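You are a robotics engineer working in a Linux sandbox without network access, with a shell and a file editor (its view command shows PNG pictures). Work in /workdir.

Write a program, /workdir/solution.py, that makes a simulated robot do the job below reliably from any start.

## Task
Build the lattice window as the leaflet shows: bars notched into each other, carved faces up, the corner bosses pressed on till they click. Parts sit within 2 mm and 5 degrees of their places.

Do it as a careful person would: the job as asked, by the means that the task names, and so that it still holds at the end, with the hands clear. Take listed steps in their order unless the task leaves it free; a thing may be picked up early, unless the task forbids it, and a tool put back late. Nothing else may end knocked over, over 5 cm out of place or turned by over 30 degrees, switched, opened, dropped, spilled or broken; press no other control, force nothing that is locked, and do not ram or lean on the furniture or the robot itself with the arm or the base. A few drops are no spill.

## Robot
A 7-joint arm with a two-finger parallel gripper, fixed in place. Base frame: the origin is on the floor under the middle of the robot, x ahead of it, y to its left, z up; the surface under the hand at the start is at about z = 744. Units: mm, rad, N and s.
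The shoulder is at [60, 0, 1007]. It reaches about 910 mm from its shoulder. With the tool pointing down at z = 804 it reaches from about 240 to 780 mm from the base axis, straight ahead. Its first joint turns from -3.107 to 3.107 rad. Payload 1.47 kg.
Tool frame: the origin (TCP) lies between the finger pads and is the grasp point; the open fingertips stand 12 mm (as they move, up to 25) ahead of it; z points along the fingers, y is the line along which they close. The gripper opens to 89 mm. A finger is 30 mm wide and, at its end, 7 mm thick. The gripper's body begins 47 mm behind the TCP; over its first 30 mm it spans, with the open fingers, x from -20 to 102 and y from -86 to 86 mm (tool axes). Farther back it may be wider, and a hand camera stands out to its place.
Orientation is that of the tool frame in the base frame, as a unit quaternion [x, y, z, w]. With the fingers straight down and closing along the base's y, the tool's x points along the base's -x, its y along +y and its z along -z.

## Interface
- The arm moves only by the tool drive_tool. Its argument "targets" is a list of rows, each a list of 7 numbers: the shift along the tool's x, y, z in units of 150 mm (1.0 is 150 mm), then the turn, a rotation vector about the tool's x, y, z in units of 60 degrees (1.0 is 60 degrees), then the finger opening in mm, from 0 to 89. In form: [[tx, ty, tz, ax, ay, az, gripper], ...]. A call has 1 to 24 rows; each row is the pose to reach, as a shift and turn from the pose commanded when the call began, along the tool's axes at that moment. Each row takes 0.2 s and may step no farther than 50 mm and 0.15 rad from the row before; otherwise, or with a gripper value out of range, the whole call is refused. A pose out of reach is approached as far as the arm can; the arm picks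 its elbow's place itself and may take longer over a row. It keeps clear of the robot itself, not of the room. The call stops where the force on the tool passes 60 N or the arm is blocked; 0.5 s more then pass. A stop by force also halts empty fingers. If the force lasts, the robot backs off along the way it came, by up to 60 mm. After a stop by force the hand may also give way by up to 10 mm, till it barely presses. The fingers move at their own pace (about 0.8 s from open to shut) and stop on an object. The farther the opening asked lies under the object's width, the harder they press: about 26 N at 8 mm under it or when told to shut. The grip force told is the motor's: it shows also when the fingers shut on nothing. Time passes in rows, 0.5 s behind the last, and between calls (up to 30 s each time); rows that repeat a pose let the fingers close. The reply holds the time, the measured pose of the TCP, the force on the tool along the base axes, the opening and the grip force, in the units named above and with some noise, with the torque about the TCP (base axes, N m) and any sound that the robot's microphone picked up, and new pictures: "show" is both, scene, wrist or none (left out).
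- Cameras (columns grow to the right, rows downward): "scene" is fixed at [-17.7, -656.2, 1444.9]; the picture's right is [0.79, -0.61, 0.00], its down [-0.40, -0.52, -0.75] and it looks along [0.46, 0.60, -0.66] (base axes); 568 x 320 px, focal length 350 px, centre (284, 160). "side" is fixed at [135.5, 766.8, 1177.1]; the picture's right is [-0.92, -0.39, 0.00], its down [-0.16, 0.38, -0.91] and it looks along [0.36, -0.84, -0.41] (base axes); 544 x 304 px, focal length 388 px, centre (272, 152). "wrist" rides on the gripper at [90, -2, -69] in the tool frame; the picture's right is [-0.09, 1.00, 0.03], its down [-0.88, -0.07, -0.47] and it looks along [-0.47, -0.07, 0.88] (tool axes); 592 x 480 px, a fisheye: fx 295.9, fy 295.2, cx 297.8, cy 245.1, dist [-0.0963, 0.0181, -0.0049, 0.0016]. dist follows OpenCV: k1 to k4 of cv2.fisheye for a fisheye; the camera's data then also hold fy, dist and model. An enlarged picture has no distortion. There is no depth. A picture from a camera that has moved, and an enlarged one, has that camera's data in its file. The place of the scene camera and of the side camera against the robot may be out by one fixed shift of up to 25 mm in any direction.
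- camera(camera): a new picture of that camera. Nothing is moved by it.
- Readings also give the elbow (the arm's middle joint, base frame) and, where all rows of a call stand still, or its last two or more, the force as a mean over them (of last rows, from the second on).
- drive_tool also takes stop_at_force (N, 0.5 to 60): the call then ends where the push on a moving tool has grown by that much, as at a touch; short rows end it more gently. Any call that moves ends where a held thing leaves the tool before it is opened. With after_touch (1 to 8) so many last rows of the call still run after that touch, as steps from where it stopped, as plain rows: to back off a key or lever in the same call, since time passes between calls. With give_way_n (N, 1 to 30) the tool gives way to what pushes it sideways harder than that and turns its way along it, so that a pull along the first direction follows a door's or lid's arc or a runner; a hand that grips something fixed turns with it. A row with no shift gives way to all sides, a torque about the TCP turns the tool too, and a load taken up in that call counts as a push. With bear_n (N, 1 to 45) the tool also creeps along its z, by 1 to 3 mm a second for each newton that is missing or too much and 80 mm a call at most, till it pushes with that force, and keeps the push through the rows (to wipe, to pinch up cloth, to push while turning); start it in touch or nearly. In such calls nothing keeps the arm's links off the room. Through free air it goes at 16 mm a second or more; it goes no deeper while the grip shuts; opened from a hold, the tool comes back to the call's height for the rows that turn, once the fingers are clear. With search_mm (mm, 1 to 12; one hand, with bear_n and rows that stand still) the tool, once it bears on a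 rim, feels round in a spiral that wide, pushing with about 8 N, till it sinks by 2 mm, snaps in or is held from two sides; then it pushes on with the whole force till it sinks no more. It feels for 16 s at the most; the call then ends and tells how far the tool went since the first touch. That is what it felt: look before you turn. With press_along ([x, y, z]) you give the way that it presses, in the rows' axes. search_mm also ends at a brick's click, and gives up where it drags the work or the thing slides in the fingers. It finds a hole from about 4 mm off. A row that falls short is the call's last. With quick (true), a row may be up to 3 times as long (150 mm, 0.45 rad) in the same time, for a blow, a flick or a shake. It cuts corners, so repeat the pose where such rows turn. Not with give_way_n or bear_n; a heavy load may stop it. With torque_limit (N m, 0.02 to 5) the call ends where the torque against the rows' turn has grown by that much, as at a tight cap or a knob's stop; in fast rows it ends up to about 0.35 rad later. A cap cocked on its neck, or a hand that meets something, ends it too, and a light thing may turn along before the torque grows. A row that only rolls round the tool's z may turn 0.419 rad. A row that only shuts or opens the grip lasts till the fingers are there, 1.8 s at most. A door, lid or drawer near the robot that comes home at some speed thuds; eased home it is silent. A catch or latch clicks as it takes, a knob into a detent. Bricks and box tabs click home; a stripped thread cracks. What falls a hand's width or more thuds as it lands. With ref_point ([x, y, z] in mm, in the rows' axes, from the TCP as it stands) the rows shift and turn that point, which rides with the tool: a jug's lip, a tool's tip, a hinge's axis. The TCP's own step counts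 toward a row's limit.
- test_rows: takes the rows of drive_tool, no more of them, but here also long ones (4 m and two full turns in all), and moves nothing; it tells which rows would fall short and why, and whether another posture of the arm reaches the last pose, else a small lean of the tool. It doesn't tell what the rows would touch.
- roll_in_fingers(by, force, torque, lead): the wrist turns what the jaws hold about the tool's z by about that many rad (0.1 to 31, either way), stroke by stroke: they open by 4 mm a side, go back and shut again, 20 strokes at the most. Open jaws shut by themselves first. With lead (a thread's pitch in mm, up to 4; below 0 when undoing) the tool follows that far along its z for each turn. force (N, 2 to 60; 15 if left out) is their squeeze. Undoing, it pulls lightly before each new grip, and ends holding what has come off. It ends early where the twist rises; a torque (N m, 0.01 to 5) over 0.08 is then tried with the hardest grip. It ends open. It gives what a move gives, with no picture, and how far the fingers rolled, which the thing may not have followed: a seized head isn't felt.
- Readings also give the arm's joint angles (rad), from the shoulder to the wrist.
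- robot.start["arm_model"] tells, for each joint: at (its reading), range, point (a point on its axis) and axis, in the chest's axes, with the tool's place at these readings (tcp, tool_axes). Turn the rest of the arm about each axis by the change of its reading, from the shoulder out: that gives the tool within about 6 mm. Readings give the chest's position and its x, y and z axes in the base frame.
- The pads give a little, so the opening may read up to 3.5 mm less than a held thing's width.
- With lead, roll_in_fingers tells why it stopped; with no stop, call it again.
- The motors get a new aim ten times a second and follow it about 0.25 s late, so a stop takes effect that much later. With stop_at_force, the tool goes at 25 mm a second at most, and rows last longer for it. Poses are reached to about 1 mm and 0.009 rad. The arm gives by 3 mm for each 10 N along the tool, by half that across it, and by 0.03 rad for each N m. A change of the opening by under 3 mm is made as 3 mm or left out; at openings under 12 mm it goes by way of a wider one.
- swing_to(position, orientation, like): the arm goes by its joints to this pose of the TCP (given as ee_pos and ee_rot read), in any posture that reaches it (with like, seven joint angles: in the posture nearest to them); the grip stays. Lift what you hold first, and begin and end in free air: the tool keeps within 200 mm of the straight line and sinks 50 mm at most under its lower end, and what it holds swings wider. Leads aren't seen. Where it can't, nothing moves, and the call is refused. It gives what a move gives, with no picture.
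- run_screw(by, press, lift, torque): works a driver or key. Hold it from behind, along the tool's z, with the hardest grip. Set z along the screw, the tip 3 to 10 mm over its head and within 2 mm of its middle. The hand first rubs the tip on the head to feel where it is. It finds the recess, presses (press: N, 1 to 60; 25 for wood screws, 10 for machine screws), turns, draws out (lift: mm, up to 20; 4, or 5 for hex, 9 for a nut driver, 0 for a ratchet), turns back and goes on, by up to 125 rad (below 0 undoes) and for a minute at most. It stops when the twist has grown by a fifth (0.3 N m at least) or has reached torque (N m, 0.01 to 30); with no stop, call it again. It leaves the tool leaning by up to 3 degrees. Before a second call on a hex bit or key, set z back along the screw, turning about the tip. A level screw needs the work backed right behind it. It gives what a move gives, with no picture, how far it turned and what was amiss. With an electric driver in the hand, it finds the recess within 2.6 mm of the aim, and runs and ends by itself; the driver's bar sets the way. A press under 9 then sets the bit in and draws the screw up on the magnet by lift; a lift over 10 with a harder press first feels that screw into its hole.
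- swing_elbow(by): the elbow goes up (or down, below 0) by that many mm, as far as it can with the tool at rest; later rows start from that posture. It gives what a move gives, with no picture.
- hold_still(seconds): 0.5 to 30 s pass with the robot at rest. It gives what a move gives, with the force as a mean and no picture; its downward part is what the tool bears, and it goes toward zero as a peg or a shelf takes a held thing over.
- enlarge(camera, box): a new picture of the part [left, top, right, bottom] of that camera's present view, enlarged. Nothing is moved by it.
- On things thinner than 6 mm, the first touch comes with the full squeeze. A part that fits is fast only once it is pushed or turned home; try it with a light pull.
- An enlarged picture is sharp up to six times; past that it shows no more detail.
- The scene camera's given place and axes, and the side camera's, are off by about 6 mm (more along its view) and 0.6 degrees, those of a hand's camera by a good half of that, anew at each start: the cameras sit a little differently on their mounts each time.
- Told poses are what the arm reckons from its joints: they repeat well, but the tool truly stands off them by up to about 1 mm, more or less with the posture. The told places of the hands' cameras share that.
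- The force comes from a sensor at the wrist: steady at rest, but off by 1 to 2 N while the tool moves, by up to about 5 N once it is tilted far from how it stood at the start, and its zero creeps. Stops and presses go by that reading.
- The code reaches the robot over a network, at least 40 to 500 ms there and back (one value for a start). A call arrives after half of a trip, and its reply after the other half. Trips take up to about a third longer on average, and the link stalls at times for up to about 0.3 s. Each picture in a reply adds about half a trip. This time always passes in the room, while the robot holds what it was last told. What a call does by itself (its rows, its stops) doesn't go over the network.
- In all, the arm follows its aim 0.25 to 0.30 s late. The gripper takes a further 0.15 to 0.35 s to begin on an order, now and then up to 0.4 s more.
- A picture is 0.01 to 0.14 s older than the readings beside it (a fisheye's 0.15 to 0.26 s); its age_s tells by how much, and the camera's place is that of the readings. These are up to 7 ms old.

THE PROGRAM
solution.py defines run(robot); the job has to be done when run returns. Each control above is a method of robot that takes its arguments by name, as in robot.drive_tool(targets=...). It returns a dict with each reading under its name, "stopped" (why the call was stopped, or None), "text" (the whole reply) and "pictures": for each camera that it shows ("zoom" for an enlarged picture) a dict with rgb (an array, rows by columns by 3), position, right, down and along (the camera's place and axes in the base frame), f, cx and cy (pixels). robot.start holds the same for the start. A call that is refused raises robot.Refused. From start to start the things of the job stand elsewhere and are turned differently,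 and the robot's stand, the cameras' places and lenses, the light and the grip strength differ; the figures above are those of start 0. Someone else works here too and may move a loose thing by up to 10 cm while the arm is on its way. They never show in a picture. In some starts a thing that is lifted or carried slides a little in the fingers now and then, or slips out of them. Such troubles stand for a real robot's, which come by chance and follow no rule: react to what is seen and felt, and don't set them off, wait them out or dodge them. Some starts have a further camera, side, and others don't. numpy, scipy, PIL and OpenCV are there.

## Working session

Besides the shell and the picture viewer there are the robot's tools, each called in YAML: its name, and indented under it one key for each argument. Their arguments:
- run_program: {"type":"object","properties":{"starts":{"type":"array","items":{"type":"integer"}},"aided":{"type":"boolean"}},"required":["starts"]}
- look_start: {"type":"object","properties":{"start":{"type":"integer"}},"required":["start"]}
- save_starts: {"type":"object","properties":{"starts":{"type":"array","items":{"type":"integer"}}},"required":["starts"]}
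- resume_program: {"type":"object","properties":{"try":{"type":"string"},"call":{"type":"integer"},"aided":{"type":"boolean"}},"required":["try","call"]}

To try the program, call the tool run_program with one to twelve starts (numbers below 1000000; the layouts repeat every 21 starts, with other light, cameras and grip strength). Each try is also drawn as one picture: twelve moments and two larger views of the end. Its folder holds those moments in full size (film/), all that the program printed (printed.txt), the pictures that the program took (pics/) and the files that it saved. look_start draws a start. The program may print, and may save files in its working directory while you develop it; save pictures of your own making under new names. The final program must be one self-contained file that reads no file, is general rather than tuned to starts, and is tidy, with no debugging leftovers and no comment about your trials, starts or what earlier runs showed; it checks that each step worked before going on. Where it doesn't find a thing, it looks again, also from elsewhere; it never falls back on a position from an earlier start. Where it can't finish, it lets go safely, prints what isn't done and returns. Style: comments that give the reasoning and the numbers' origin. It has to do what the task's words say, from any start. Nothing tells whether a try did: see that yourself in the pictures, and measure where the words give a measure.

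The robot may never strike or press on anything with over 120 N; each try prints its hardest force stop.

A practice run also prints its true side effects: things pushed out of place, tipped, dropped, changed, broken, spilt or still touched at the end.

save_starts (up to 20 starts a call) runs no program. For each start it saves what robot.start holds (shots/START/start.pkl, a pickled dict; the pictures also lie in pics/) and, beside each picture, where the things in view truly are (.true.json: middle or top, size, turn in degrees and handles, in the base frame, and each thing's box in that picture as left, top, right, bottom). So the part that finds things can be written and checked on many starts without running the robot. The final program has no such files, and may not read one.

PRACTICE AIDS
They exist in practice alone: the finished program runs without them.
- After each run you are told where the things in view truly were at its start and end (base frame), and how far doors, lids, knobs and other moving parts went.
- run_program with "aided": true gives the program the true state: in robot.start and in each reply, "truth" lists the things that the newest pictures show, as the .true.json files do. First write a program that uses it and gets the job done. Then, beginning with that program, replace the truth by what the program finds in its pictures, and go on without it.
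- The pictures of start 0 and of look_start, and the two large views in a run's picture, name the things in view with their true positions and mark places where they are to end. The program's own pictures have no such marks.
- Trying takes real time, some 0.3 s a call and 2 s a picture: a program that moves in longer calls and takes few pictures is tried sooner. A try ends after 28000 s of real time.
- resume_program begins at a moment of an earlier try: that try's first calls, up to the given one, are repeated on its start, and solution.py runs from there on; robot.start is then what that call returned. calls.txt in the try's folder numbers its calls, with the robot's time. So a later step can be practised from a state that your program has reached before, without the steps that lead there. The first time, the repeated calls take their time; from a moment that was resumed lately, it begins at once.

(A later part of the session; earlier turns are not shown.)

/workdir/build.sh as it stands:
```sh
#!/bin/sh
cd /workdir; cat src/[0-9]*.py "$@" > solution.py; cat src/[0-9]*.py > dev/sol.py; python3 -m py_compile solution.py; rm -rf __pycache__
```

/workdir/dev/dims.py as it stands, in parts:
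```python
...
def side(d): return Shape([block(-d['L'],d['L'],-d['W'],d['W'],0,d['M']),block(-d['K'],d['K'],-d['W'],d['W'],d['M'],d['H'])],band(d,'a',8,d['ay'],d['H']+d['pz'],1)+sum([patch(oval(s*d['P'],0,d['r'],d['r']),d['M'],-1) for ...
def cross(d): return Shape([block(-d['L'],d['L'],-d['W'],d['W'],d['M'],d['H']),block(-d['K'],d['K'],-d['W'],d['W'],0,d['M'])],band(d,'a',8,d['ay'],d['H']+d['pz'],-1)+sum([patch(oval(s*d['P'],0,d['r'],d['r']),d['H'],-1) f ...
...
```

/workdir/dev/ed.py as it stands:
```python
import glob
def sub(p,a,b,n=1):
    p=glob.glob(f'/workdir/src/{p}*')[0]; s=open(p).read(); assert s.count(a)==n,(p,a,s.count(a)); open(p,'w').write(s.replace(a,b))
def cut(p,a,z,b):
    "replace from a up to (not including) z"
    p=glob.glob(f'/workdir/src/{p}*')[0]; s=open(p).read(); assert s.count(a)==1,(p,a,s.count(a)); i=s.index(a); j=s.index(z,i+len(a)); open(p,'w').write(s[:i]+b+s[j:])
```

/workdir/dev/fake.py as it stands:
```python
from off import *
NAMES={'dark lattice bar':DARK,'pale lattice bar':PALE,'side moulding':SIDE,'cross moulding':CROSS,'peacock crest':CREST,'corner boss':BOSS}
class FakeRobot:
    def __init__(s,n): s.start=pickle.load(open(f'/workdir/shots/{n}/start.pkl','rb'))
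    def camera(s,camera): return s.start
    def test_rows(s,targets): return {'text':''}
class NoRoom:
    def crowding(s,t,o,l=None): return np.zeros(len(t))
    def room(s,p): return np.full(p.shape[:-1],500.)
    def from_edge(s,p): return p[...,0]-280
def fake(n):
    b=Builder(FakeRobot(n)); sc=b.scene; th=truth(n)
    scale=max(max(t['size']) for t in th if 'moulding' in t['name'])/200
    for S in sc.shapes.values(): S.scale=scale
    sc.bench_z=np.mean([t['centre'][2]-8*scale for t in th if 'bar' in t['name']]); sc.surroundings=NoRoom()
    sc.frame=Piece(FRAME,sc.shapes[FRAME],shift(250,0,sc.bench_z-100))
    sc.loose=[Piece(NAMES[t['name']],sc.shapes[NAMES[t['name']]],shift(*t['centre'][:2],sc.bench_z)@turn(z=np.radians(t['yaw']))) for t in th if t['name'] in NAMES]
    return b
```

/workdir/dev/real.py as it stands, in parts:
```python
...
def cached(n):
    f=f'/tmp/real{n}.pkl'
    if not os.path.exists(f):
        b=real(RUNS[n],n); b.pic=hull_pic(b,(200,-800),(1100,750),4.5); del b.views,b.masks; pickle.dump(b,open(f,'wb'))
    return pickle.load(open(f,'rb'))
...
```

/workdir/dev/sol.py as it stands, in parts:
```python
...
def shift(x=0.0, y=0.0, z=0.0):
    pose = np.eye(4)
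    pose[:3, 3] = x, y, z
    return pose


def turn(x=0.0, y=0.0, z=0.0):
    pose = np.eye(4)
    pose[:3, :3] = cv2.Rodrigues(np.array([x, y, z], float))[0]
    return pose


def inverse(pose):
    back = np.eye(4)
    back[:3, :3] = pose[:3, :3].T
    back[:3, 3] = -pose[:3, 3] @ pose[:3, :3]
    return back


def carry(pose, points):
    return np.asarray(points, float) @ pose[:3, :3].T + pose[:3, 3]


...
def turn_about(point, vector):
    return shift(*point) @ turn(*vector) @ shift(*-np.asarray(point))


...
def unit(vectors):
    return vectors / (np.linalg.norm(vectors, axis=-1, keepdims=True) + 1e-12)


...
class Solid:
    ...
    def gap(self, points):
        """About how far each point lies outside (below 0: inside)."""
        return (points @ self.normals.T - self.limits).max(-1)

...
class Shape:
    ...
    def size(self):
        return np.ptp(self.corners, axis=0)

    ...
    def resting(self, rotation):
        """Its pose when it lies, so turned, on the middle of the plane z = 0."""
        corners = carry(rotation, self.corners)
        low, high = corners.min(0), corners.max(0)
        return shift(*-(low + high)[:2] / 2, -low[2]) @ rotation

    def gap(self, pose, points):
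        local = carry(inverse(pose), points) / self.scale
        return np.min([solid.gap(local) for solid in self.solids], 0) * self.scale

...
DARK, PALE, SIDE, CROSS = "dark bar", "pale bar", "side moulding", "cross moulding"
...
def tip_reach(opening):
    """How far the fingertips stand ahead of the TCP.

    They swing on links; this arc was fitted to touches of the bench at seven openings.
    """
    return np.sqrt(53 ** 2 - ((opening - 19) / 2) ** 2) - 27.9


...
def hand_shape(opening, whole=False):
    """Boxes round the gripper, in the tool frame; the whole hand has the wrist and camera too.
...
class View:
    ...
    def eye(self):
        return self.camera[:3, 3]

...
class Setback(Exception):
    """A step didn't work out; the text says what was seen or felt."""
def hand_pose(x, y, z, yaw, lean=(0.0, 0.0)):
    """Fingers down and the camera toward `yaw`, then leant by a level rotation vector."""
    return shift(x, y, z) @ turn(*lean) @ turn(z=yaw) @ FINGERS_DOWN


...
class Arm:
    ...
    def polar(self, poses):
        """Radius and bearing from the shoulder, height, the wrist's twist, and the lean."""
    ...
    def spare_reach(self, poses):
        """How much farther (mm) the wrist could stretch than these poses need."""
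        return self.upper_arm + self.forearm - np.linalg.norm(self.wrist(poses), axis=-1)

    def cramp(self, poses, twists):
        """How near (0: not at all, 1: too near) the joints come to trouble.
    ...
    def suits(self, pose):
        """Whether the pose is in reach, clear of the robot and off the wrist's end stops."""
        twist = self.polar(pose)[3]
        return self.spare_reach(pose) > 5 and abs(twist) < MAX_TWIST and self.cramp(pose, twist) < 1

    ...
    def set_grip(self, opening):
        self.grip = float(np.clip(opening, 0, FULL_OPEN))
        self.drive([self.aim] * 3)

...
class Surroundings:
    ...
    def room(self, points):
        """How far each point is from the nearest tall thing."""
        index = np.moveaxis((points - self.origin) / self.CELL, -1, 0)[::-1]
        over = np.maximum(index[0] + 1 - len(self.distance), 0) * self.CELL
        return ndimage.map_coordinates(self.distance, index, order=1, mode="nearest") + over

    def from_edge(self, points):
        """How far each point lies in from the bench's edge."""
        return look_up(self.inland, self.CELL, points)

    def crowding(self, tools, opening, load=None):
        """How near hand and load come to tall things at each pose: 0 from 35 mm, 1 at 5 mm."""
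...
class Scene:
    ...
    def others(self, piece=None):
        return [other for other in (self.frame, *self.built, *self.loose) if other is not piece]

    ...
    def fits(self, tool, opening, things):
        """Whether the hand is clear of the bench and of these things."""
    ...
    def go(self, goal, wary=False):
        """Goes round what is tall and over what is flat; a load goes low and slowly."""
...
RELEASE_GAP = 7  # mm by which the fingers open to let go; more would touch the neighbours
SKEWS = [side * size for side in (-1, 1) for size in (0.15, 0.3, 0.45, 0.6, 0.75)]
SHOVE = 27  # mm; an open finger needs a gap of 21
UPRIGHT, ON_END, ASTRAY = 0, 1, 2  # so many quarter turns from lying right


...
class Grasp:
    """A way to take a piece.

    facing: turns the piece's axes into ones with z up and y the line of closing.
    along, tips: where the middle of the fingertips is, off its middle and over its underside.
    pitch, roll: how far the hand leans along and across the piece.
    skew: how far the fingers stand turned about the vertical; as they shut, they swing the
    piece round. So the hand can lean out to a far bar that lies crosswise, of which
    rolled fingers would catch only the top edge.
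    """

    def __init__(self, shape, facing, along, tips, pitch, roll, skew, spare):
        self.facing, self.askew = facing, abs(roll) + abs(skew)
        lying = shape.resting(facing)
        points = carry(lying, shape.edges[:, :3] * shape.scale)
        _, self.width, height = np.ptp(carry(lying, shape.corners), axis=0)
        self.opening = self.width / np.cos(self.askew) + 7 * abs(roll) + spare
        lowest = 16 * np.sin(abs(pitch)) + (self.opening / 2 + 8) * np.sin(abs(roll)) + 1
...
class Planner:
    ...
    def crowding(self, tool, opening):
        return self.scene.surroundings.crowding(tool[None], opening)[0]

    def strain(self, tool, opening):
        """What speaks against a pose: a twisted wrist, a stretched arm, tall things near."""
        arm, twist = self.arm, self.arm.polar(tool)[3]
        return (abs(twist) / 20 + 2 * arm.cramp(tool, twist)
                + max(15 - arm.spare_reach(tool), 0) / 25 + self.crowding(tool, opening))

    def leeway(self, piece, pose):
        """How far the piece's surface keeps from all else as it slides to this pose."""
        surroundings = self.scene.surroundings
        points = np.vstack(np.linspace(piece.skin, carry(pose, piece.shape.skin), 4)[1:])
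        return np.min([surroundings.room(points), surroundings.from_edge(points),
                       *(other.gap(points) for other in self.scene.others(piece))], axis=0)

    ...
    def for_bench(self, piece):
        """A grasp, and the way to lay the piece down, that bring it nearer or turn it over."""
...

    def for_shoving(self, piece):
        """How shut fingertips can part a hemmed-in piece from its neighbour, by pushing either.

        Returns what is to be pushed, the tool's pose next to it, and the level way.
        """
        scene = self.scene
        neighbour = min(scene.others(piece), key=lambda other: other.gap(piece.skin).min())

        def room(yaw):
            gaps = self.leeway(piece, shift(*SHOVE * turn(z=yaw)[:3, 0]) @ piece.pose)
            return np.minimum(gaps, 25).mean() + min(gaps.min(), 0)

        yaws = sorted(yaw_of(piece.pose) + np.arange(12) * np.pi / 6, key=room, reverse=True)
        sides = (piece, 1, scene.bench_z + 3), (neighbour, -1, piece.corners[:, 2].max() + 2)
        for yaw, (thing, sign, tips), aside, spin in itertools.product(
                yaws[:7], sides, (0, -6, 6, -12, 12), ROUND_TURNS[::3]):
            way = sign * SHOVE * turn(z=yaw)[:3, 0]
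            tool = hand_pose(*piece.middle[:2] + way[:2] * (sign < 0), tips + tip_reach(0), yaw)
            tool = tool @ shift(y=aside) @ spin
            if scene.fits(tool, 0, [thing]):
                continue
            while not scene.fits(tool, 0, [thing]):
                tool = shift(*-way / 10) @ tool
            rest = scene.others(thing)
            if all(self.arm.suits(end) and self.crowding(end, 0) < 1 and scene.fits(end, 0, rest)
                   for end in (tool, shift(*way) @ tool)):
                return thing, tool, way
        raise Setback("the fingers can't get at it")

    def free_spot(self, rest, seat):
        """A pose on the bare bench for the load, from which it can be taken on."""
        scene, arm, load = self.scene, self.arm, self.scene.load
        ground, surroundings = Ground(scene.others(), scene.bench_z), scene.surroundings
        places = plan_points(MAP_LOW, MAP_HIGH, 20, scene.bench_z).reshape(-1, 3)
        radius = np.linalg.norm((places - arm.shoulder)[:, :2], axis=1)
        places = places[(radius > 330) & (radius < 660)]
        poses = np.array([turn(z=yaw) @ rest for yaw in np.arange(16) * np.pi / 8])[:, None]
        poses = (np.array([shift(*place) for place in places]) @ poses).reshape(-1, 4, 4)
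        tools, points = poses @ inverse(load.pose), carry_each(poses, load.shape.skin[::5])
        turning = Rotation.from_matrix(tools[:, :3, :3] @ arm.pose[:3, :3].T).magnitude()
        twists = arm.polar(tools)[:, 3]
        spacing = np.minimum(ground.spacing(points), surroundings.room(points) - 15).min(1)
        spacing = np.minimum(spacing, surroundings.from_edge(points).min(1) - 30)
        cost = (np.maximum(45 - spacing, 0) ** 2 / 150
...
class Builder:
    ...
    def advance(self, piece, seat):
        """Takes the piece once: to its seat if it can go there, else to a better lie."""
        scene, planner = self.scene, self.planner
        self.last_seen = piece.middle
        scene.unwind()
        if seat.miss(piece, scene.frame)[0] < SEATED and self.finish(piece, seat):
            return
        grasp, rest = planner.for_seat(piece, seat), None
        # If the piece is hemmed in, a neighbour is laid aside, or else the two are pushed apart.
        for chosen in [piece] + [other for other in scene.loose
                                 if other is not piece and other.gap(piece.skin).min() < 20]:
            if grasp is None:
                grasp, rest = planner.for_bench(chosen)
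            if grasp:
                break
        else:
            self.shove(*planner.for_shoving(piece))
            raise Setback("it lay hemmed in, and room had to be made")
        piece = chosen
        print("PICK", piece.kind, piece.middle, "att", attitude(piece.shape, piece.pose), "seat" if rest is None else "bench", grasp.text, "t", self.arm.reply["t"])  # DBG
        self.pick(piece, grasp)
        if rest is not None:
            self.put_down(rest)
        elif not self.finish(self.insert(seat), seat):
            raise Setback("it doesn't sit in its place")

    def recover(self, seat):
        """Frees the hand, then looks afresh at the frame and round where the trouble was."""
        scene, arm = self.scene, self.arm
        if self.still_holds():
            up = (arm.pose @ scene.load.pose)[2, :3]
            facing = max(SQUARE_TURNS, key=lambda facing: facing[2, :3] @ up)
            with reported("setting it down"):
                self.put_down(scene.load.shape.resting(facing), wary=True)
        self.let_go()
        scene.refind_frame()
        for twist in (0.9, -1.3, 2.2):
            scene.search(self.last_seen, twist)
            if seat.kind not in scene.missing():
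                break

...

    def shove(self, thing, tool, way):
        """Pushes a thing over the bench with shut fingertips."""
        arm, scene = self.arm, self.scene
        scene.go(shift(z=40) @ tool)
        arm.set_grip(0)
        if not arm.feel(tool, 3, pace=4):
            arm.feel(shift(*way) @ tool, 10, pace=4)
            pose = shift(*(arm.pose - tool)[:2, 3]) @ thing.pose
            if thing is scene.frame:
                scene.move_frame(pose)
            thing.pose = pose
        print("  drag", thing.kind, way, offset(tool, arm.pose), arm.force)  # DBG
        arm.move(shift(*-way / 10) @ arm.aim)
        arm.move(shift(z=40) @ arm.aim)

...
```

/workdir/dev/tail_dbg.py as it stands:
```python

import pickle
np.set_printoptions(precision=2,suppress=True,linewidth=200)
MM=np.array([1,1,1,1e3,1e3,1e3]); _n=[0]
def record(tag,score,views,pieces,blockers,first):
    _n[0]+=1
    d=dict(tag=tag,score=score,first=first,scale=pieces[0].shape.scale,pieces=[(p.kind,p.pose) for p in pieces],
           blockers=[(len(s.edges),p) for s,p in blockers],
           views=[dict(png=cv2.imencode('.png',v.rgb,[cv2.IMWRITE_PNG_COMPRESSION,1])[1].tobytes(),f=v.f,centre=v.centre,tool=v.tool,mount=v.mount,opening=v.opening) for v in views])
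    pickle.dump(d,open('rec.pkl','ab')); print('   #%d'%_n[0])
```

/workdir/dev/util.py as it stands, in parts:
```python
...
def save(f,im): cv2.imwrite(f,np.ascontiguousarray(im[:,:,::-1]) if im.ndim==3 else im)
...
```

View /tmp/m.png

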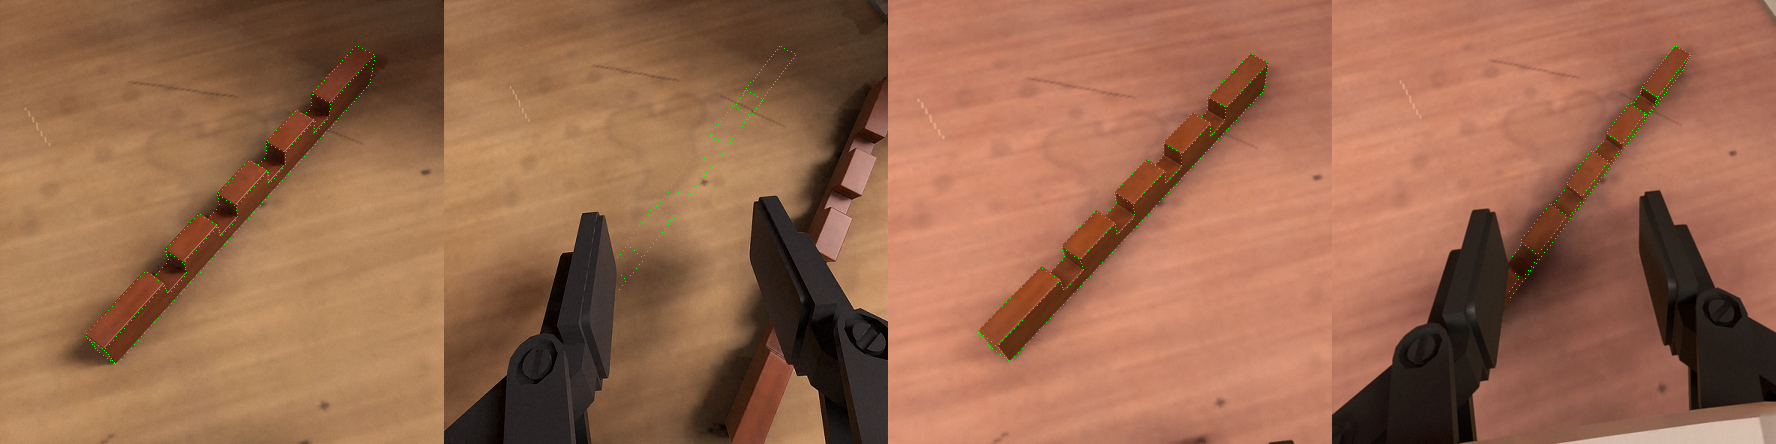

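run_program:
  starts: [72,51,9]

```text
start 72: the program ran to its end; ended at 330 s after 190 calls; force stops 0; side effects: none; picture: runs/036_start72/film.png
truly, at the start (base frame, mm): dark lattice bar middle [560.0, -251.0, 742.0], turned -89.0 degrees; pale lattice bar middle [468.0, 327.0, 742.0], turned -94.0 degrees; dark lattice bar middle [700.0, 460.0, 742.0], turned 89.0 degrees; pale lattice bar middle [531.0, 266.0, 742.0], turned -91.0 degrees; dark lattice bar middle [808.0, 368.0, 742.0], turned -55.0 degrees; pale lattice bar middle [445.0, -256.0, 742.0], turned -88.0 degrees; dark lattice bar middle [655.0, 343.0, 742.0], turned -82.0 degrees; pale lattice bar middle [491.0, 265.0, 742.0], turned 86.0 degrees; side moulding middle [381.0, -303.0, 740.0], turned -84.0 degrees; cross moulding middle [597.0, 374.0, 740.0], turned -76.0 degrees; side moulding middle [507.0, -226.0, 740.0], turned -89.0 degrees; cross moulding middle [404.0, 283.0, 740.0], turned -82.0 degrees; peacock crest middle [634.0, -244.0, 741.0], turned 146.0 degrees; corner boss middle [600.0, -335.0, 741.0], turned 108.0 degrees; corner boss middle [822.0, -226.0, 741.0], turned 175.0 degrees; corner boss middle [690.0, -23.0, 741.0], turned -78.0 degrees
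truly, at the end (base frame, mm): dark lattice bar middle [560.0, -251.0, 742.0], turned -89.0 degrees; pale lattice bar middle [468.0, 327.0, 742.0], turned -94.0 degrees; dark lattice bar middle [701.0, 139.0, 742.0], turned 90.0 degrees; pale lattice bar middle [531.0, 266.0, 742.0], turned -91.0 degrees; dark lattice bar middle [813.0, 379.0, 739.0], turned -33.0 degrees; pale lattice bar middle [445.0, -256.0, 742.0], turned -88.0 degrees; dark lattice bar middle [655.0, 343.0, 742.0], turned -82.0 degrees; pale lattice bar middle [491.0, 265.0, 742.0], turned 86.0 degrees; side moulding middle [381.0, -303.0, 740.0], turned -84.0 degrees; cross moulding middle [597.0, 374.0, 740.0], turned -76.0 degrees; side moulding middle [507.0, -226.0, 740.0], turned -89.0 degrees; cross moulding middle [404.0, 283.0, 740.0], turned -82.0 degrees; peacock crest middle [634.0, -244.0, 741.0], turned 146.0 degrees; corner boss middle [600.0, -335.0, 741.0], turned 108.0 degrees; corner boss middle [822.0, -226.0, 741.0], turned 175.0 degrees; corner boss middle [690.0, -23.0, 741.0], turned -78.0 degrees
                                                                                                                                                                                                                                                                                                                                                                                                                                                                                                                                                                                                                                                                                                                                                                                                                                                                                                                                                                                                                                                                                                                                                                                                                                                                                                                                    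                                                                                                                                                                                                                                                                                                                                                                                                                                                                                                                                                                                                                                                                                                                                                                                                                                                                                                                                                                                                                                                                                                                                                                                                                                                              .

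start 51: the program ran to its end; ended at 258 s after 169 calls; force stops 0; side effects: none; picture: runs/036_start51/film.png
truly, at the start (base frame, mm): dark lattice bar middle [560.0, -251.0, 742.0], turned -89.0 degrees; pale lattice bar middle [468.0, 327.0, 742.0], turned -94.0 degrees; dark lattice bar middle [700.0, 460.0, 742.0], turned 89.0 degrees; pale lattice bar middle [531.0, 266.0, 742.0], turned -91.0 degrees; dark lattice bar middle [808.0, 368.0, 742.0], turned -55.0 degrees; pale lattice bar middle [445.0, -256.0, 742.0], turned -88.0 degrees; dark lattice bar middle [655.0, 343.0, 742.0], turned -82.0 degrees; pale lattice bar middle [491.0, 265.0, 742.0], turned 86.0 degrees; side moulding middle [381.0, -303.0, 740.0], turned -84.0 degrees; cross moulding middle [597.0, 374.0, 740.0], turned -76.0 degrees; side moulding middle [507.0, -226.0, 740.0], turned -89.0 degrees; cross moulding middle [404.0, 283.0, 740.0], turned -82.0 degrees; peacock crest middle [634.0, -244.0, 741.0], turned 146.0 degrees; corner boss middle [600.0, -335.0, 741.0], turned 108.0 degrees; corner boss middle [822.0, -226.0, 741.0], turned 175.0 degrees; corner boss middle [690.0, -23.0, 741.0], turned -78.0 degrees
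truly, at the end (base frame, mm): dark lattice bar middle [560.0, -251.0, 742.0], turned -89.0 degrees; pale lattice bar middle [468.0, 327.0, 742.0], turned -94.0 degrees; dark lattice bar middle [700.0, 460.0, 742.0], turned 89.0 degrees; pale lattice bar middle [531.0, 266.0, 742.0], turned -91.0 degrees; dark lattice bar middle [800.0, 331.0, 742.0], turned 4.0 degrees; pale lattice bar middle [445.0, -256.0, 742.0], turned -88.0 degrees; dark lattice bar middle [655.0, 343.0, 742.0], turned -82.0 degrees; pale lattice bar middle [491.0, 265.0, 742.0], turned 86.0 degrees; side moulding middle [381.0, -303.0, 740.0], turned -84.0 degrees; cross moulding middle [597.0, 374.0, 740.0], turned -76.0 degrees; side moulding middle [507.0, -226.0, 740.0], turned -89.0 degrees; cross moulding middle [404.0, 283.0, 740.0], turned -82.0 degrees; peacock crest middle [634.0, -244.0, 741.0], turned 146.0 degrees; corner boss middle [600.0, -335.0, 741.0], turned 108.0 degrees; corner boss middle [822.0, -226.0, 741.0], turned 175.0 degrees; corner boss middle [690.0, -23.0, 741.0], turned -78.0 degrees
                                                                                                                                                                                                                                                                                                                                                                                                                                                                                                                                                                                                                                                                                                                                                                                                                                                                                                                                                                                                                                                                                                                                                                                                                                                                                                                                      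                                                                                                                                                                                                                                                                                                                                                                                                                                                                                                                                                                                                                                                                                                                                                                                                                                                                                                                                                                                                                                                                                                                                                                                                                                                            .

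start 9: the program ran to its end; ended at 291 s after 169 calls; force stops 0; side effects: none; picture: runs/036_start9/film.png
truly, at the start (base frame, mm): dark lattice bar middle [560.0, -251.0, 742.0], turned -89.0 degrees; pale lattice bar middle [468.0, 327.0, 742.0], turned -94.0 degrees; dark lattice bar middle [700.0, 460.0, 742.0], turned 89.0 degrees; pale lattice bar middle [531.0, 266.0, 742.0], turned -91.0 degrees; dark lattice bar middle [808.0, 368.0, 742.0], turned -55.0 degrees; pale lattice bar middle [445.0, -256.0, 742.0], turned -88.0 degrees; dark lattice bar middle [655.0, 343.0, 742.0], turned -82.0 degrees; pale lattice bar middle [491.0, 265.0, 742.0], turned 86.0 degrees; side moulding middle [381.0, -303.0, 740.0], turned -84.0 degrees; cross moulding middle [597.0, 374.0, 740.0], turned -76.0 degrees; side moulding middle [507.0, -226.0, 740.0], turned -89.0 degrees; cross moulding middle [404.0, 283.0, 740.0], turned -82.0 degrees; peacock crest middle [634.0, -244.0, 741.0], turned 146.0 degrees; corner boss middle [600.0, -335.0, 741.0], turned 108.0 degrees; corner boss middle [822.0, -226.0, 741.0], turned 175.0 degrees; corner boss middle [690.0, -23.0, 741.0], turned -78.0 degrees
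truly, at the end (base frame, mm): dark lattice bar middle [560.0, -251.0, 742.0], turned -89.0 degrees; pale lattice bar middle [468.0, 327.0, 742.0], turned -94.0 degrees; dark lattice bar middle [700.0, 460.0, 742.0], turned 89.0 degrees; pale lattice bar middle [531.0, 266.0, 742.0], turned -91.0 degrees; dark lattice bar middle [702.0, 140.0, 742.0], turned -83.0 degrees; pale lattice bar middle [445.0, -256.0, 742.0], turned -88.0 degrees; dark lattice bar middle [655.0, 343.0, 742.0], turned -82.0 degrees; pale lattice bar middle [491.0, 265.0, 742.0], turned 86.0 degrees; side moulding middle [381.0, -303.0, 740.0], turned -84.0 degrees; cross moulding middle [597.0, 374.0, 740.0], turned -76.0 degrees; side moulding middle [507.0, -226.0, 740.0], turned -89.0 degrees; cross moulding middle [404.0, 283.0, 740.0], turned -82.0 degrees; peacock crest middle [634.0, -244.0, 741.0], turned 146.0 degrees; corner boss middle [600.0, -335.0, 741.0], turned 108.0 degrees; corner boss middle [822.0, -226.0, 741.0], turned 175.0 degrees; corner boss middle [690.0, -23.0, 741.0], turned -78.0 degrees
                                                                                                                                                                                                                                                                                                                                                                                                                                                                                                                                                                                                                                                                                                                                                                                                                                                                                                                                                                                                                                                                                                                                                                                                                                                                                                                                    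                                                                                                                                                                                                                                                                                                                                                                                                                                                                                                                                                                                                                                                                                                                                                                                                                                                                                                                                                                                                                                                                                                                                                                                                                                                              .
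```

```bash
cd /workdir; for d in runs/036_*; do echo $d; sed -n '/^missing/,$p' $d/printed.txt | grep -v "#\|crowd\|^ *\.$\|elbow" | sed 's/  */ /g' | cut -c1-150; done
```

```text
runs/036_start51
missing [] 17
PICK dark bar [807.32 368.92 741.96] along 0 pitch -0.90 roll 0.00 skew 0.75 spare 12 bite 8.4 cost 2.06 twist -0.7
 confirm dark bar [807.32 368.92 741.96] [-0.55 0.11 -0.01 0.15] 0.9
 confirm dark bar [807.55 368.39 741.96] [-0.23 0.13 0.01 -0.06] 0.85
 above [0.2 0.2 0.4] [ -0.19 -0.97 -26.05 -1.38 2.19 0.66] 49.9 [ 0.67 1.21 -0.16 0.95 -1.03 0.59 1.65]
 down [-0.1 0.1 0.3] [-0.38 -0.78 -0.26 -0.55 -0.75 3.04] None
 grip 9.7 9.6 [-0.9 0.1 3.2] [ 0.56 -1.11 -0.84 1.34 1.72 4.18]
 load [-0.69 0.19 0.21 -2.3 1.75 6.09] 0.93
SETBACK stopped in row 8: the held thing left the tool; the commanded pose is now the measured one
runs/036_start72
missing [] 17
PICK dark bar [806.77 368.14 741.74] along 0 pitch -0.90 roll 0.00 skew 0.75 spare 12 bite 8.3 cost 2.06 twist -0.7
 confirm dark bar [806.77 368.14 741.74] [-0.44 -0.46 0. -0.39] 0.91
 confirm dark bar [807.4 368.03 741.74] [ 0.01 -0.07 -0. 1.11] 0.88
 above [-0.1 0. -0.3] [ -0.16 0.43 -24.92 1.03 4.64 2.97] 50.0 [ 0.57 1.21 0.05 0.95 -1.26 0.67 1.71]
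 down [-0.2 0.1 -0.2] [-0.74 -0.57 -0.08 0.84 2.85 2.88] None
 SHORT [ 7.28 -2.58 -4.5 4.79 10.66 4.62] [ 0.55 1.33 0.07 0.76 -1.22 0.68 1.62] [-1. 0.4 7.9]
 grip 0.0 9.5 [-1.7 0.3 14.7] [ 7.05 -2.34 -4.26 8.93 1.83 9. ]
 SHORT [ 7.02 -2.77 -4.34 8.14 5.48 10.44] [ 0.55 1.33 0.07 0.76 -1.21 0.68 1.61] [ 0. 0.3 -0.1]
SETBACK the fingers didn't close on its width of 10 mm
 SHORT [-2.8 1.21 1.76 0.47 -0.16 -2.56] [ 0.55 1.34 0.06 0.77 -1.21 0.67 1.62] [-0.1 -0.1 0. ]
 SHORT [-11.31 4.35 7.21 -15.28 -17.39 -10.84] [ 0.6 1.12 0.03 1.07 -1.25 0.67 1.74] [ 0.1 -0.2 0.1]
PICK dark bar [699.28 460.49 741.74] along 0 pitch -0.50 roll -0.06 skew 0.00 spare 12 bite 8.9 cost 0.75 twist 1.0
 confirm dark bar [699.28 460.49 741.74] [-0.7 -0.19 -0. -1.85] 0.87
 confirm dark bar [699.46 459.79 741.74] [ 0.25 -0.03 -0. -0.16] 0.76
 above [-0.2 0. 0.1] [ -0.45 -0.32 -24.91 5.05 1.94 -5.54] 21.6 [ 0.33 1.17 0.36 0.93 0.13 0.8 -1.22]
 down [-0.3 -0.2 -0.1] [ 0.87 -0.17 0.02 0.22 1.67 1.97] None
 grip 9.6 9.5 [-0.1 0.2 0.6] [ 0.56 -0.07 -0.03 0.52 2.07 0.6 ]
 load [ 0.6 0.04 -0.12 -1.2 -8.96 2.89] 0.84
 load [ 0.11 0.07 0.08 -1.32 3.53 -0.38] 0.88
 put [700. 140. 734.1] [ 0.13 0.24 0.57 0.01 -0.85 -1.69] [-0.24 0.91 0.41 1.43 0.23 0.85 -1.7 ]
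 confirm dark bar [700.24 140.37 741.74] [-0.72 0.46 0. -1.4 ] 0.79
AFTER True
runs/036_start9
missing [] 17
PICK dark bar [808.29 367.22 742.26] along 0 pitch -0.90 roll 0.00 skew 0.75 spare 12 bite 8.4 cost 2.06 twist -0.7
 confirm dark bar [808.29 367.22 742.26] [ 0.49 0.01 0.01 -0.14] 0.89
 confirm dark bar [807.99 367.61 742.26] [-0.15 0.33 0. 0.94] 0.82
 above [ 0.3 -1. 0.5] [ -0.18 -0.25 -25.18 -0.24 0.54 2.5 ] 49.6 [ 0.71 1.22 -0.24 0.96 -0.94 0.55 1.62]
 down [ 0.3 -1.1 0.1] [-0.96 -0.67 0.24 -0.24 0.54 2.5 ] None
 grip 10.4 9.6 [ 0.1 -0.9 5.8] [ 4.83 -2.13 -2.92 2.18 8.88 8.55]
 load [ 3.18 3.51 0.07 83.13 -8.21 -302.41] 0.91
 load [ 0.06 0. 1.93 0.05 -8.13 0.07] 0.22
SETBACK it doesn't sit in the fingers as it should
```

```bash
cd /workdir; cd dev; python3 - <<'E'
from ed import *
sub('65','''SKEWS = [side * size for side in (-1, 1) for size in (0.15, 0.3, 0.45, 0.6, 0.75)]
''','''SURE_SLANT = 0.3  # rad; pads that stand more askew to a piece may ride up on it and tip it
SKEWS = SURE_SLANT * np.array([-1, -0.5, 0.5, 1])
''')
sub('65','''    skew: how far the fingers stand turned about the vertical; as they shut, they swing the
    piece round. So the hand can lean out to a far bar that lies crosswise, of which
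    rolled fingers would catch only the top edge.
''','''    skew: how far the fingers stand turned about the vertical; they swing the piece round as
    they shut. Unlike a roll, that lets the hand lean outward with both fingers low.
''')
sub('65','''    def for_shoving(self, piece):
        """How shut fingertips can part a hemmed-in piece from its neighbour, by pushing either.

        Returns what is to be pushed, the tool's pose next to it, and the level way.
        """
''','''    def stroke(self, thing, tool, opening, way):
        """The push this way by a hand that is set on the thing, or None if it has no room."""
        scene = self.scene
        if scene.fits(tool, opening, [thing]):
            return None
        while not scene.fits(tool, opening, [thing]):
            tool = shift(*-3 * unit(way)) @ tool
        if all(self.arm.suits(end) and self.crowding(end, opening) < 1
               and scene.fits(end, opening, scene.others(thing))
               for end in (tool, shift(*way) @ tool)):
            return Stroke(thing, tool, opening, way)
        return None

    def for_swinging(self, piece):
        """A stroke that swings a far bar round so that it can be taken surely, or None.

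        A finger that pulled would overhang it and could tip it, so one end is pushed outward.
        Pushed at 0.36 of its length off the middle, a rod pivots at 0.26 on the other side.
        """
        arm, pose, middle, length = self.arm, piece.pose, piece.middle, piece.shape.size[0]
        if (not piece.shape.is_long or abs(pose[2, 0]) > 0.05
                or np.linalg.norm((middle - arm.shoulder)[:2]) < EASY_REACH):
            return None
        opening = 40  # the upper finger then passes over the piece
        for angle, axis in itertools.product((0.4, 0.6), (pose[:3, 0], -pose[:3, 0])):
            sense = np.sign(np.cross(axis, middle - arm.shoulder)[2])
            swing = turn_about(middle - 0.26 * length * axis, (0, 0, sense * angle))
            spot = middle + 0.36 * length * axis
            tools = [hand_pose(*(spot + 15 * axis)[:2], self.scene.bench_z + 2 + 8 * np.sin(lean),
                               np.arctan2(side * axis[1], side * axis[0]), sense * lean * axis[:2])
                     @ shift(0, -side * sense * opening / 2, -tip_reach(opening))
                     for lean in np.arange(3, 9) * 0.1 for side in (-1, 1)]
            way = carry(swing, spot) - spot
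            tool = min(tools, key=lambda tool: np.arccos(-tool[2, 2]) + self.strain(tool, opening)
                       + self.strain(shift(*way) @ tool, opening))
            stroke = self.stroke(piece, tool, opening, way)
            if stroke and self.leeway(piece, swing @ pose).min() > 10:
                piece.pose = swing @ pose
                grasp = self.for_bench(piece)[0]
                piece.pose = pose
                if grasp and grasp.askew <= SURE_SLANT:
                    print("SWING", angle, way, np.arccos(-tool[2, 2]), arm.polar(tool)[3], grasp.text)  # DBG
                    return stroke
        return None

    def for_shoving(self, piece):
        """A stroke of shut fingertips that parts a hemmed-in piece from its neighbour."""
''')
cut('65','''            tool = tool @ shift(y=aside) @ spin
''','''        raise Setback("the fingers can't get at it")''','''            stroke = self.stroke(thing, tool @ shift(y=aside) @ spin, 0, way)
            if stroke:
                return stroke
''')
sub('65','''UPRIGHT, ON_END, ASTRAY = 0, 1, 2  # so many quarter turns from lying right
''','''EASY_REACH = 660  # mm from the shoulder; with the fingers straight down it ends at 725
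UPRIGHT, ON_END, ASTRAY = 0, 1, 2  # so many quarter turns from lying right
# A push over the bench: the tool starts next to the thing and goes this level way.
Stroke = collections.namedtuple("Stroke", "thing tool opening way")
''')
sub('65','(radius < 660)','(radius < EASY_REACH)')
cut('70','''        # If the piece is hemmed in, a neighbour''','''        print("PICK"''','''        if grasp is None:
            piece, grasp, rest = self.make_way(piece)
''')
sub('70','''    def recover(self, seat):''','''    def make_way(self, piece):
        """What to take, how, and how to lay it down, for a piece that can't go straight in.

        If it is hemmed in, a neighbour is laid aside, or else the two are pushed apart.
        """
        planner = self.planner
        grasp, rest = planner.for_bench(piece)
        stroke = (grasp is None or grasp.askew > SURE_SLANT) and planner.for_swinging(piece)
        if stroke:
            self.shove(*stroke)
            raise Setback("it lay far off and crosswise, and had to be swung round")
        if grasp:
            return piece, grasp, rest
        for other in self.scene.loose:
            if other is not piece and other.gap(piece.skin).min() < 20:
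                grasp, rest = planner.for_bench(other)
                if grasp:
                    return other, grasp, rest
        self.shove(*planner.for_shoving(piece))
        raise Setback("it lay hemmed in, and room had to be made")

    def recover(self, seat):''')
sub('70','''    def shove(self, thing, tool, way):
        """Pushes a thing over the bench with shut fingertips."""
        arm, scene = self.arm, self.scene
        scene.go(shift(z=40) @ tool)
        arm.set_grip(0)
''','''    def shove(self, thing, tool, opening, way):
        """Pushes a thing over the bench with the fingertips."""
        arm, scene = self.arm, self.scene
        scene.go(shift(z=50) @ tool)
        arm.set_grip(opening)
''')
E
cd ..; ./build.sh dev/tail_dbg.py; cd dev; python3 - <<'E'
from real import *
b=cached(9); sc=b.scene
p=min(sc.loose,key=lambda p:np.linalg.norm(p.middle[:2]-(808,368))); base=p.pose.copy()
for name,R in (('up',np.eye(4)),('side',turn(x=np.pi/2)),('upside',turn(x=np.pi))):
    p.pose=base@p.shape.resting(R); t=time.time(); g,rest=b.planner.for_bench(p); print(name,g and g.text,round(time.time()-t))
    s=b.planner.for_swinging(p)
    if s:
        h=hand_shape(40,True); P=carry(s.tool,h.corners); P=P[np.argsort(P[:,2])[:8]]
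        print(carry(inverse(base),P).round(1).tolist(), b.arm.spare_reach(shift(*s.way)@s.tool),round(time.time()-t))
E
```

```text
up along 15 pitch 0.00 roll -0.48 skew 0.00 spare 5 bite 3.6 cost 4.90 twist 1.7 8
side None 2
upside None 2
```

```bash
cd /workdir/dev; python3 - <<'E'
from real import *
b=cached(9); sc=b.scene; pl=b.planner; arm=b.arm
p=min(sc.loose,key=lambda p:np.linalg.norm(p.middle[:2]-(808,368))); base=p.pose.copy()
o=pl.stroke
def st(thing,tool,opening,way):
    r=o(thing,tool,opening,way); h=hand_shape(40,True); P=carry(tool,h.corners); P=P[np.argsort(P[:,2])[:2]]
    print('stroke',bool(r),tool[:3,2],way,carry(inverse(base),P).round(1).tolist(),[(arm.suits(e),round(arm.spare_reach(e)),round(pl.crowding(e,40),2),round(arm.cramp(e,arm.polar(e)[3]),2)) for e in (tool,shift(*way)@tool)]); return r
pl.stroke=st
l=pl.leeway; fb=pl.for_bench
def f(p):
    print(' leeway',l(p,p.pose).min(), sc.surroundings.room(p.skin).min(), sc.surroundings.from_edge(p.skin).min()); r=fb(p); print('  ',r[0] and r[0].text); return r
pl.for_bench=f
pl.for_swinging(p)
save('/tmp/m.png',cv2.resize(b.pic,None,fx=2,fy=2))
E
```

```text
stroke False [ 0.46  0.32 -0.83] [28.23 29.7   0.  ] [[90.9, -6.3, 1.6], [58.9, -6.3, 1.6]] [(np.False_, -8, np.float64(1.81), np.float64(0.0)), (np.False_, -44, np.float64(0.35), np.float64(0.0))]
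stroke False [ 0.59  0.41 -0.7 ] [37.57 16.37  0.  ] [[-90.9, -5.2, 1.7], [-58.9, -5.2, 1.7]] [(np.True_, 45, np.float64(0.0), np.float64(0.12)), (np.True_, 5, np.float64(0.0), np.float64(0.0))]
stroke False [ 0.53  0.37 -0.76] [37.37 48.16  0.  ] [[90.9, -5.8, 1.6], [58.9, -5.8, 1.6]] [(np.True_, 7, np.float64(2.36), np.float64(0.0)), (np.False_, -44, np.float64(0.04), np.float64(0.0))]
stroke False [ 0.59  0.41 -0.7 ] [58.03 18.65  0.  ] [[-90.9, -5.2, 1.7], [-58.9, -5.2, 1.7]] [(np.True_, 45, np.float64(0.0), np.float64(0.12)), (np.False_, -13, np.float64(0.0), np.float64(0.0))]
```

```bash
cd /workdir/dev; python3 - <<'E'
from ed import *
sub('65','for lean in np.arange(3, 9) * 0.1 for','for lean in np.arange(3, 11) * 0.1 for')
sub('65','product((0.4, 0.6), (pose','product((0.35, 0.5, 0.65), (pose')
E
cd ..; ./build.sh dev/tail_dbg.py; cd dev; cat > /tmp/sw.py <<'E'
from real import *
b=cached(9); sc=b.scene; pl=b.planner; arm=b.arm
print(arm.hand_length,arm.hand_offset,arm.upper_arm+arm.forearm)
p=min(sc.loose,key=lambda p:np.linalg.norm(p.middle[:2]-(808,368))); base=p.pose.copy()
o=pl.stroke
def st(thing,tool,opening,way):
    r=o(thing,tool,opening,way); h=hand_shape(40,True); P=carry(tool,h.corners); P=P[np.argsort(P[:,2])[:2]]
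    print('stroke',bool(r),round(np.arccos(-tool[2,2]),2),way,carry(inverse(base),P).round(1).tolist(),[(bool(arm.suits(e)),round(arm.spare_reach(e)),round(float(pl.crowding(e,40)),2),round(float(arm.cramp(e,arm.polar(e)[3])),2)) for e in (tool,shift(*way)@tool)]); return r
pl.stroke=st
l=pl.leeway; fb=pl.for_bench
def f(p):
    print(' leeway',l(p,p.pose).min(), sc.surroundings.room(p.skin).min(), sc.surroundings.from_edge(p.skin).min()); r=fb(p); print('  ',r[0] and r[0].text); return r
pl.for_bench=f
for R in (np.eye(4),turn(x=np.pi/2)):
    p.pose=base@p.shape.resting(R); pl.for_swinging(p)
E
python3 - < /tmp/sw.py
```

```text
246.80114999999998 76.02751053847219 648.7722415063857
stroke False 0.6 [25.38 25.41  0.  ] [[90.9, -6.3, 1.6], [58.9, -6.3, 1.6]] [(False, -8, 1.81, 0.0), (False, -40, 0.68, 0.0)]
stroke False 0.8 [32.56 15.16  0.  ] [[-90.9, -5.2, 1.7], [-58.9, -5.2, 1.7]] [(True, 45, 0.0, 0.12), (True, 10, 0.0, 0.0)]
stroke False 0.7 [33.26 38.7   0.  ] [[90.9, -5.8, 1.6], [58.9, -5.8, 1.6]] [(True, 7, 2.36, 0.0), (False, -37, 0.31, 0.0)]
stroke False 0.8 [47.74 18.02  0.  ] [[-90.9, -5.2, 1.7], [-58.9, -5.2, 1.7]] [(True, 45, 0.0, 0.12), (False, -4, 0.0, 0.0)]
stroke False 0.7 [39.06 53.03  0.  ] [[90.9, -5.8, 1.6], [58.9, -5.8, 1.6]] [(True, 7, 2.36, 0.0), (False, -47, 0.01, 0.0)]
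stroke False 0.8 [63.19 18.57  0.  ] [[-90.9, -5.2, 1.7], [-58.9, -5.2, 1.7]] [(True, 45, 0.0, 0.12), (False, -18, 0.0, 0.0)]
stroke False 0.6 [25.38 25.41  0.  ] [[90.9, -6.3, 1.6], [58.9, -6.3, 1.6]] [(False, -8, 1.81, 0.0), (False, -40, 0.68, 0.0)]
stroke False 0.8 [32.56 15.16  0.  ] [[-90.9, -5.2, 1.7], [-58.9, -5.2, 1.7]] [(True, 45, 0.0, 0.12), (True, 10, 0.0, 0.0)]
stroke False 0.7 [33.26 38.7   0.  ] [[90.9, -5.8, 1.6], [58.9, -5.8, 1.6]] [(True, 7, 2.36, 0.0), (False, -37, 0.31, 0.0)]
stroke False 0.8 [47.74 18.02  0.  ] [[-90.9, -5.2, 1.7], [-58.9, -5.2, 1.7]] [(True, 45, 0.0, 0.12), (False, -4, 0.0, 0.0)]
stroke False 0.7 [39.06 53.03  0.  ] [[90.9, -5.8, 1.6], [58.9, -5.8, 1.6]] [(True, 7, 2.36, 0.0), (False, -47, 0.01, 0.0)]
stroke False 0.8 [63.19 18.57  0.  ] [[-90.9, -5.2, 1.7], [-58.9, -5.2, 1.7]] [(True, 45, 0.0, 0.12), (False, -18, 0.0, 0.0)]
```

```bash
cd /workdir/dev; sed -i 's/^o=pl.stroke/sc.loose=[q for q in sc.loose if q is p or q.kind!=DARK]\no=pl.stroke/' /tmp/sw.py; python3 - < /tmp/sw.py
```

```text
246.80114999999998 76.02751053847219 648.7722415063857
stroke False 0.6 [25.38 25.41  0.  ] [[90.9, -6.3, 1.6], [58.9, -6.3, 1.6]] [(False, -8, 1.81, 0.0), (False, -40, 0.68, 0.0)]
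stroke False 0.8 [32.56 15.16  0.  ] [[-90.9, -5.2, 1.7], [-58.9, -5.2, 1.7]] [(True, 45, 0.0, 0.12), (True, 10, 0.0, 0.0)]
stroke False 0.7 [33.26 38.7   0.  ] [[90.9, -5.8, 1.6], [58.9, -5.8, 1.6]] [(True, 7, 2.36, 0.0), (False, -37, 0.31, 0.0)]
stroke False 0.8 [47.74 18.02  0.  ] [[-90.9, -5.2, 1.7], [-58.9, -5.2, 1.7]] [(True, 45, 0.0, 0.12), (False, -4, 0.0, 0.0)]
stroke False 0.7 [39.06 53.03  0.  ] [[90.9, -5.8, 1.6], [58.9, -5.8, 1.6]] [(True, 7, 2.36, 0.0), (False, -47, 0.01, 0.0)]
stroke False 0.8 [63.19 18.57  0.  ] [[-90.9, -5.2, 1.7], [-58.9, -5.2, 1.7]] [(True, 45, 0.0, 0.12), (False, -18, 0.0, 0.0)]
stroke False 0.6 [25.38 25.41  0.  ] [[90.9, -6.3, 1.6], [58.9, -6.3, 1.6]] [(False, -8, 1.81, 0.0), (False, -40, 0.68, 0.0)]
stroke True 0.8 [32.56 15.16  0.  ] [[-90.9, -5.2, 1.7], [-58.9, -5.2, 1.7]] [(True, 45, 0.0, 0.12), (True, 10, 0.0, 0.0)]
 leeway 47.40410302680513 63.181847388836886 47.40410302680513
   None
stroke False 0.7 [33.26 38.7   0.  ] [[90.9, -5.8, 1.6], [58.9, -5.8, 1.6]] [(True, 7, 2.36, 0.0), (False, -37, 0.31, 0.0)]
stroke False 0.8 [47.74 18.02  0.  ] [[-90.9, -5.2, 1.7], [-58.9, -5.2, 1.7]] [(True, 45, 0.0, 0.12), (False, -4, 0.0, 0.0)]
stroke False 0.7 [39.06 53.03  0.  ] [[90.9, -5.8, 1.6], [58.9, -5.8, 1.6]] [(True, 7, 2.36, 0.0), (False, -47, 0.01, 0.0)]
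stroke False 0.8 [63.19 18.57  0.  ] [[-90.9, -5.2, 1.7], [-58.9, -5.2, 1.7]] [(True, 45, 0.0, 0.12), (False, -18, 0.0, 0.0)]
```

```bash
cd /workdir/dev; sed -n 20,70p ../src/50_bench.py; python3 - <<'E'
from real import *
b=cached(9); sc=b.scene; pl=b.planner; arm=b.arm
p=min(sc.loose,key=lambda p:np.linalg.norm(p.middle[:2]-(808,368)))
sc.loose=[q for q in sc.loose if q is p or q.kind!=DARK]
n=[0]
def st(thing,tool,opening,way):
    n[0]+=1
    if n[0]!=2: return
    print(sc.fits(tool,opening,[thing])); k=0
    while not sc.fits(tool, opening, [thing]): tool = shift(*-3 * unit(way)) @ tool; k+=1
    print(k,[(arm.suits(e),arm.spare_reach(e),[(q.kind,q.middle) for q in sc.others(thing) if not sc.fits(e,opening,[q])]) for e in (tool,shift(*way)@tool)])
pl.stroke=st; pl.for_swinging(p)
E
```

```text
    """A shape at a pose; the score tells how well the pictures bore that out."""

    def __init__(self, kind, shape, pose, score=0.0):
        self.kind, self.shape, self.pose, self.score = kind, shape, pose, score
        self.setbacks = 0

    @property
    def middle(self):
        return carry(self.pose, (0, 0, self.shape.size[2] / 2))

    @property
    def corners(self):
        return carry(self.pose, self.shape.corners)

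    @property
    def skin(self):
        return carry(self.pose, self.shape.skin)

    def laid_flat(self, bench_z):
        """Its pose when tipped onto the nearest face (or, for the round boss, its rim)."""
        up = self.pose[2, :3]
        face = up * (np.abs(up) == np.abs(up).max())
        if self.kind == BOSS and abs(up[2]) < 0.71:
            face = up * (1, 1, 0)
        level = turn(*-lean_of(self.pose[:3, :3] @ unit(face))) @ turn(*rotvec(self.pose))
        return shift(*self.middle[:2], bench_z) @ self.shape.resting(level)

    def gap(self, points):
        return self.shape.gap(self.pose, points)

    def overlaps(self, other):
        """Whether the two take up the same room, judged by points well inside this one."""
        core = (self.shape.skin - (0, 0, self.shape.size[2] / 2)) * (0.9, 0.3, 0.3)
        return np.mean(other.gap(self.middle + core @ self.pose[:3, :3].T) < 0.5) > 0.2


def around(points, margin):
    """The points, each spread out level by the margin."""
    spread = margin * np.array([(1, 0, 0), (-1, 0, 0), (0, 1, 0), (0, -1, 0)])
    return (np.reshape(points, (-1, 1, 3)) + spread).reshape(-1, 3)


def best_of(fits):
    return max(fits, key=lambda pose_and_score: pose_and_score[1])


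def best_fit(shape, pose, views, steps, slack, freedom, others=()):
    """Searches the nudges in the first view, then fits the best few in all views."""
    return best_of(fit(shape, start, views, freedom, 1.5 * slack, others)
                   for start in best_nudges(shape, pose, views[0], steps, slack, others, 3))

False
2 [(np.False_, np.float64(51.06596810135045), []), (np.True_, np.float64(15.975681547689874), [])]
```

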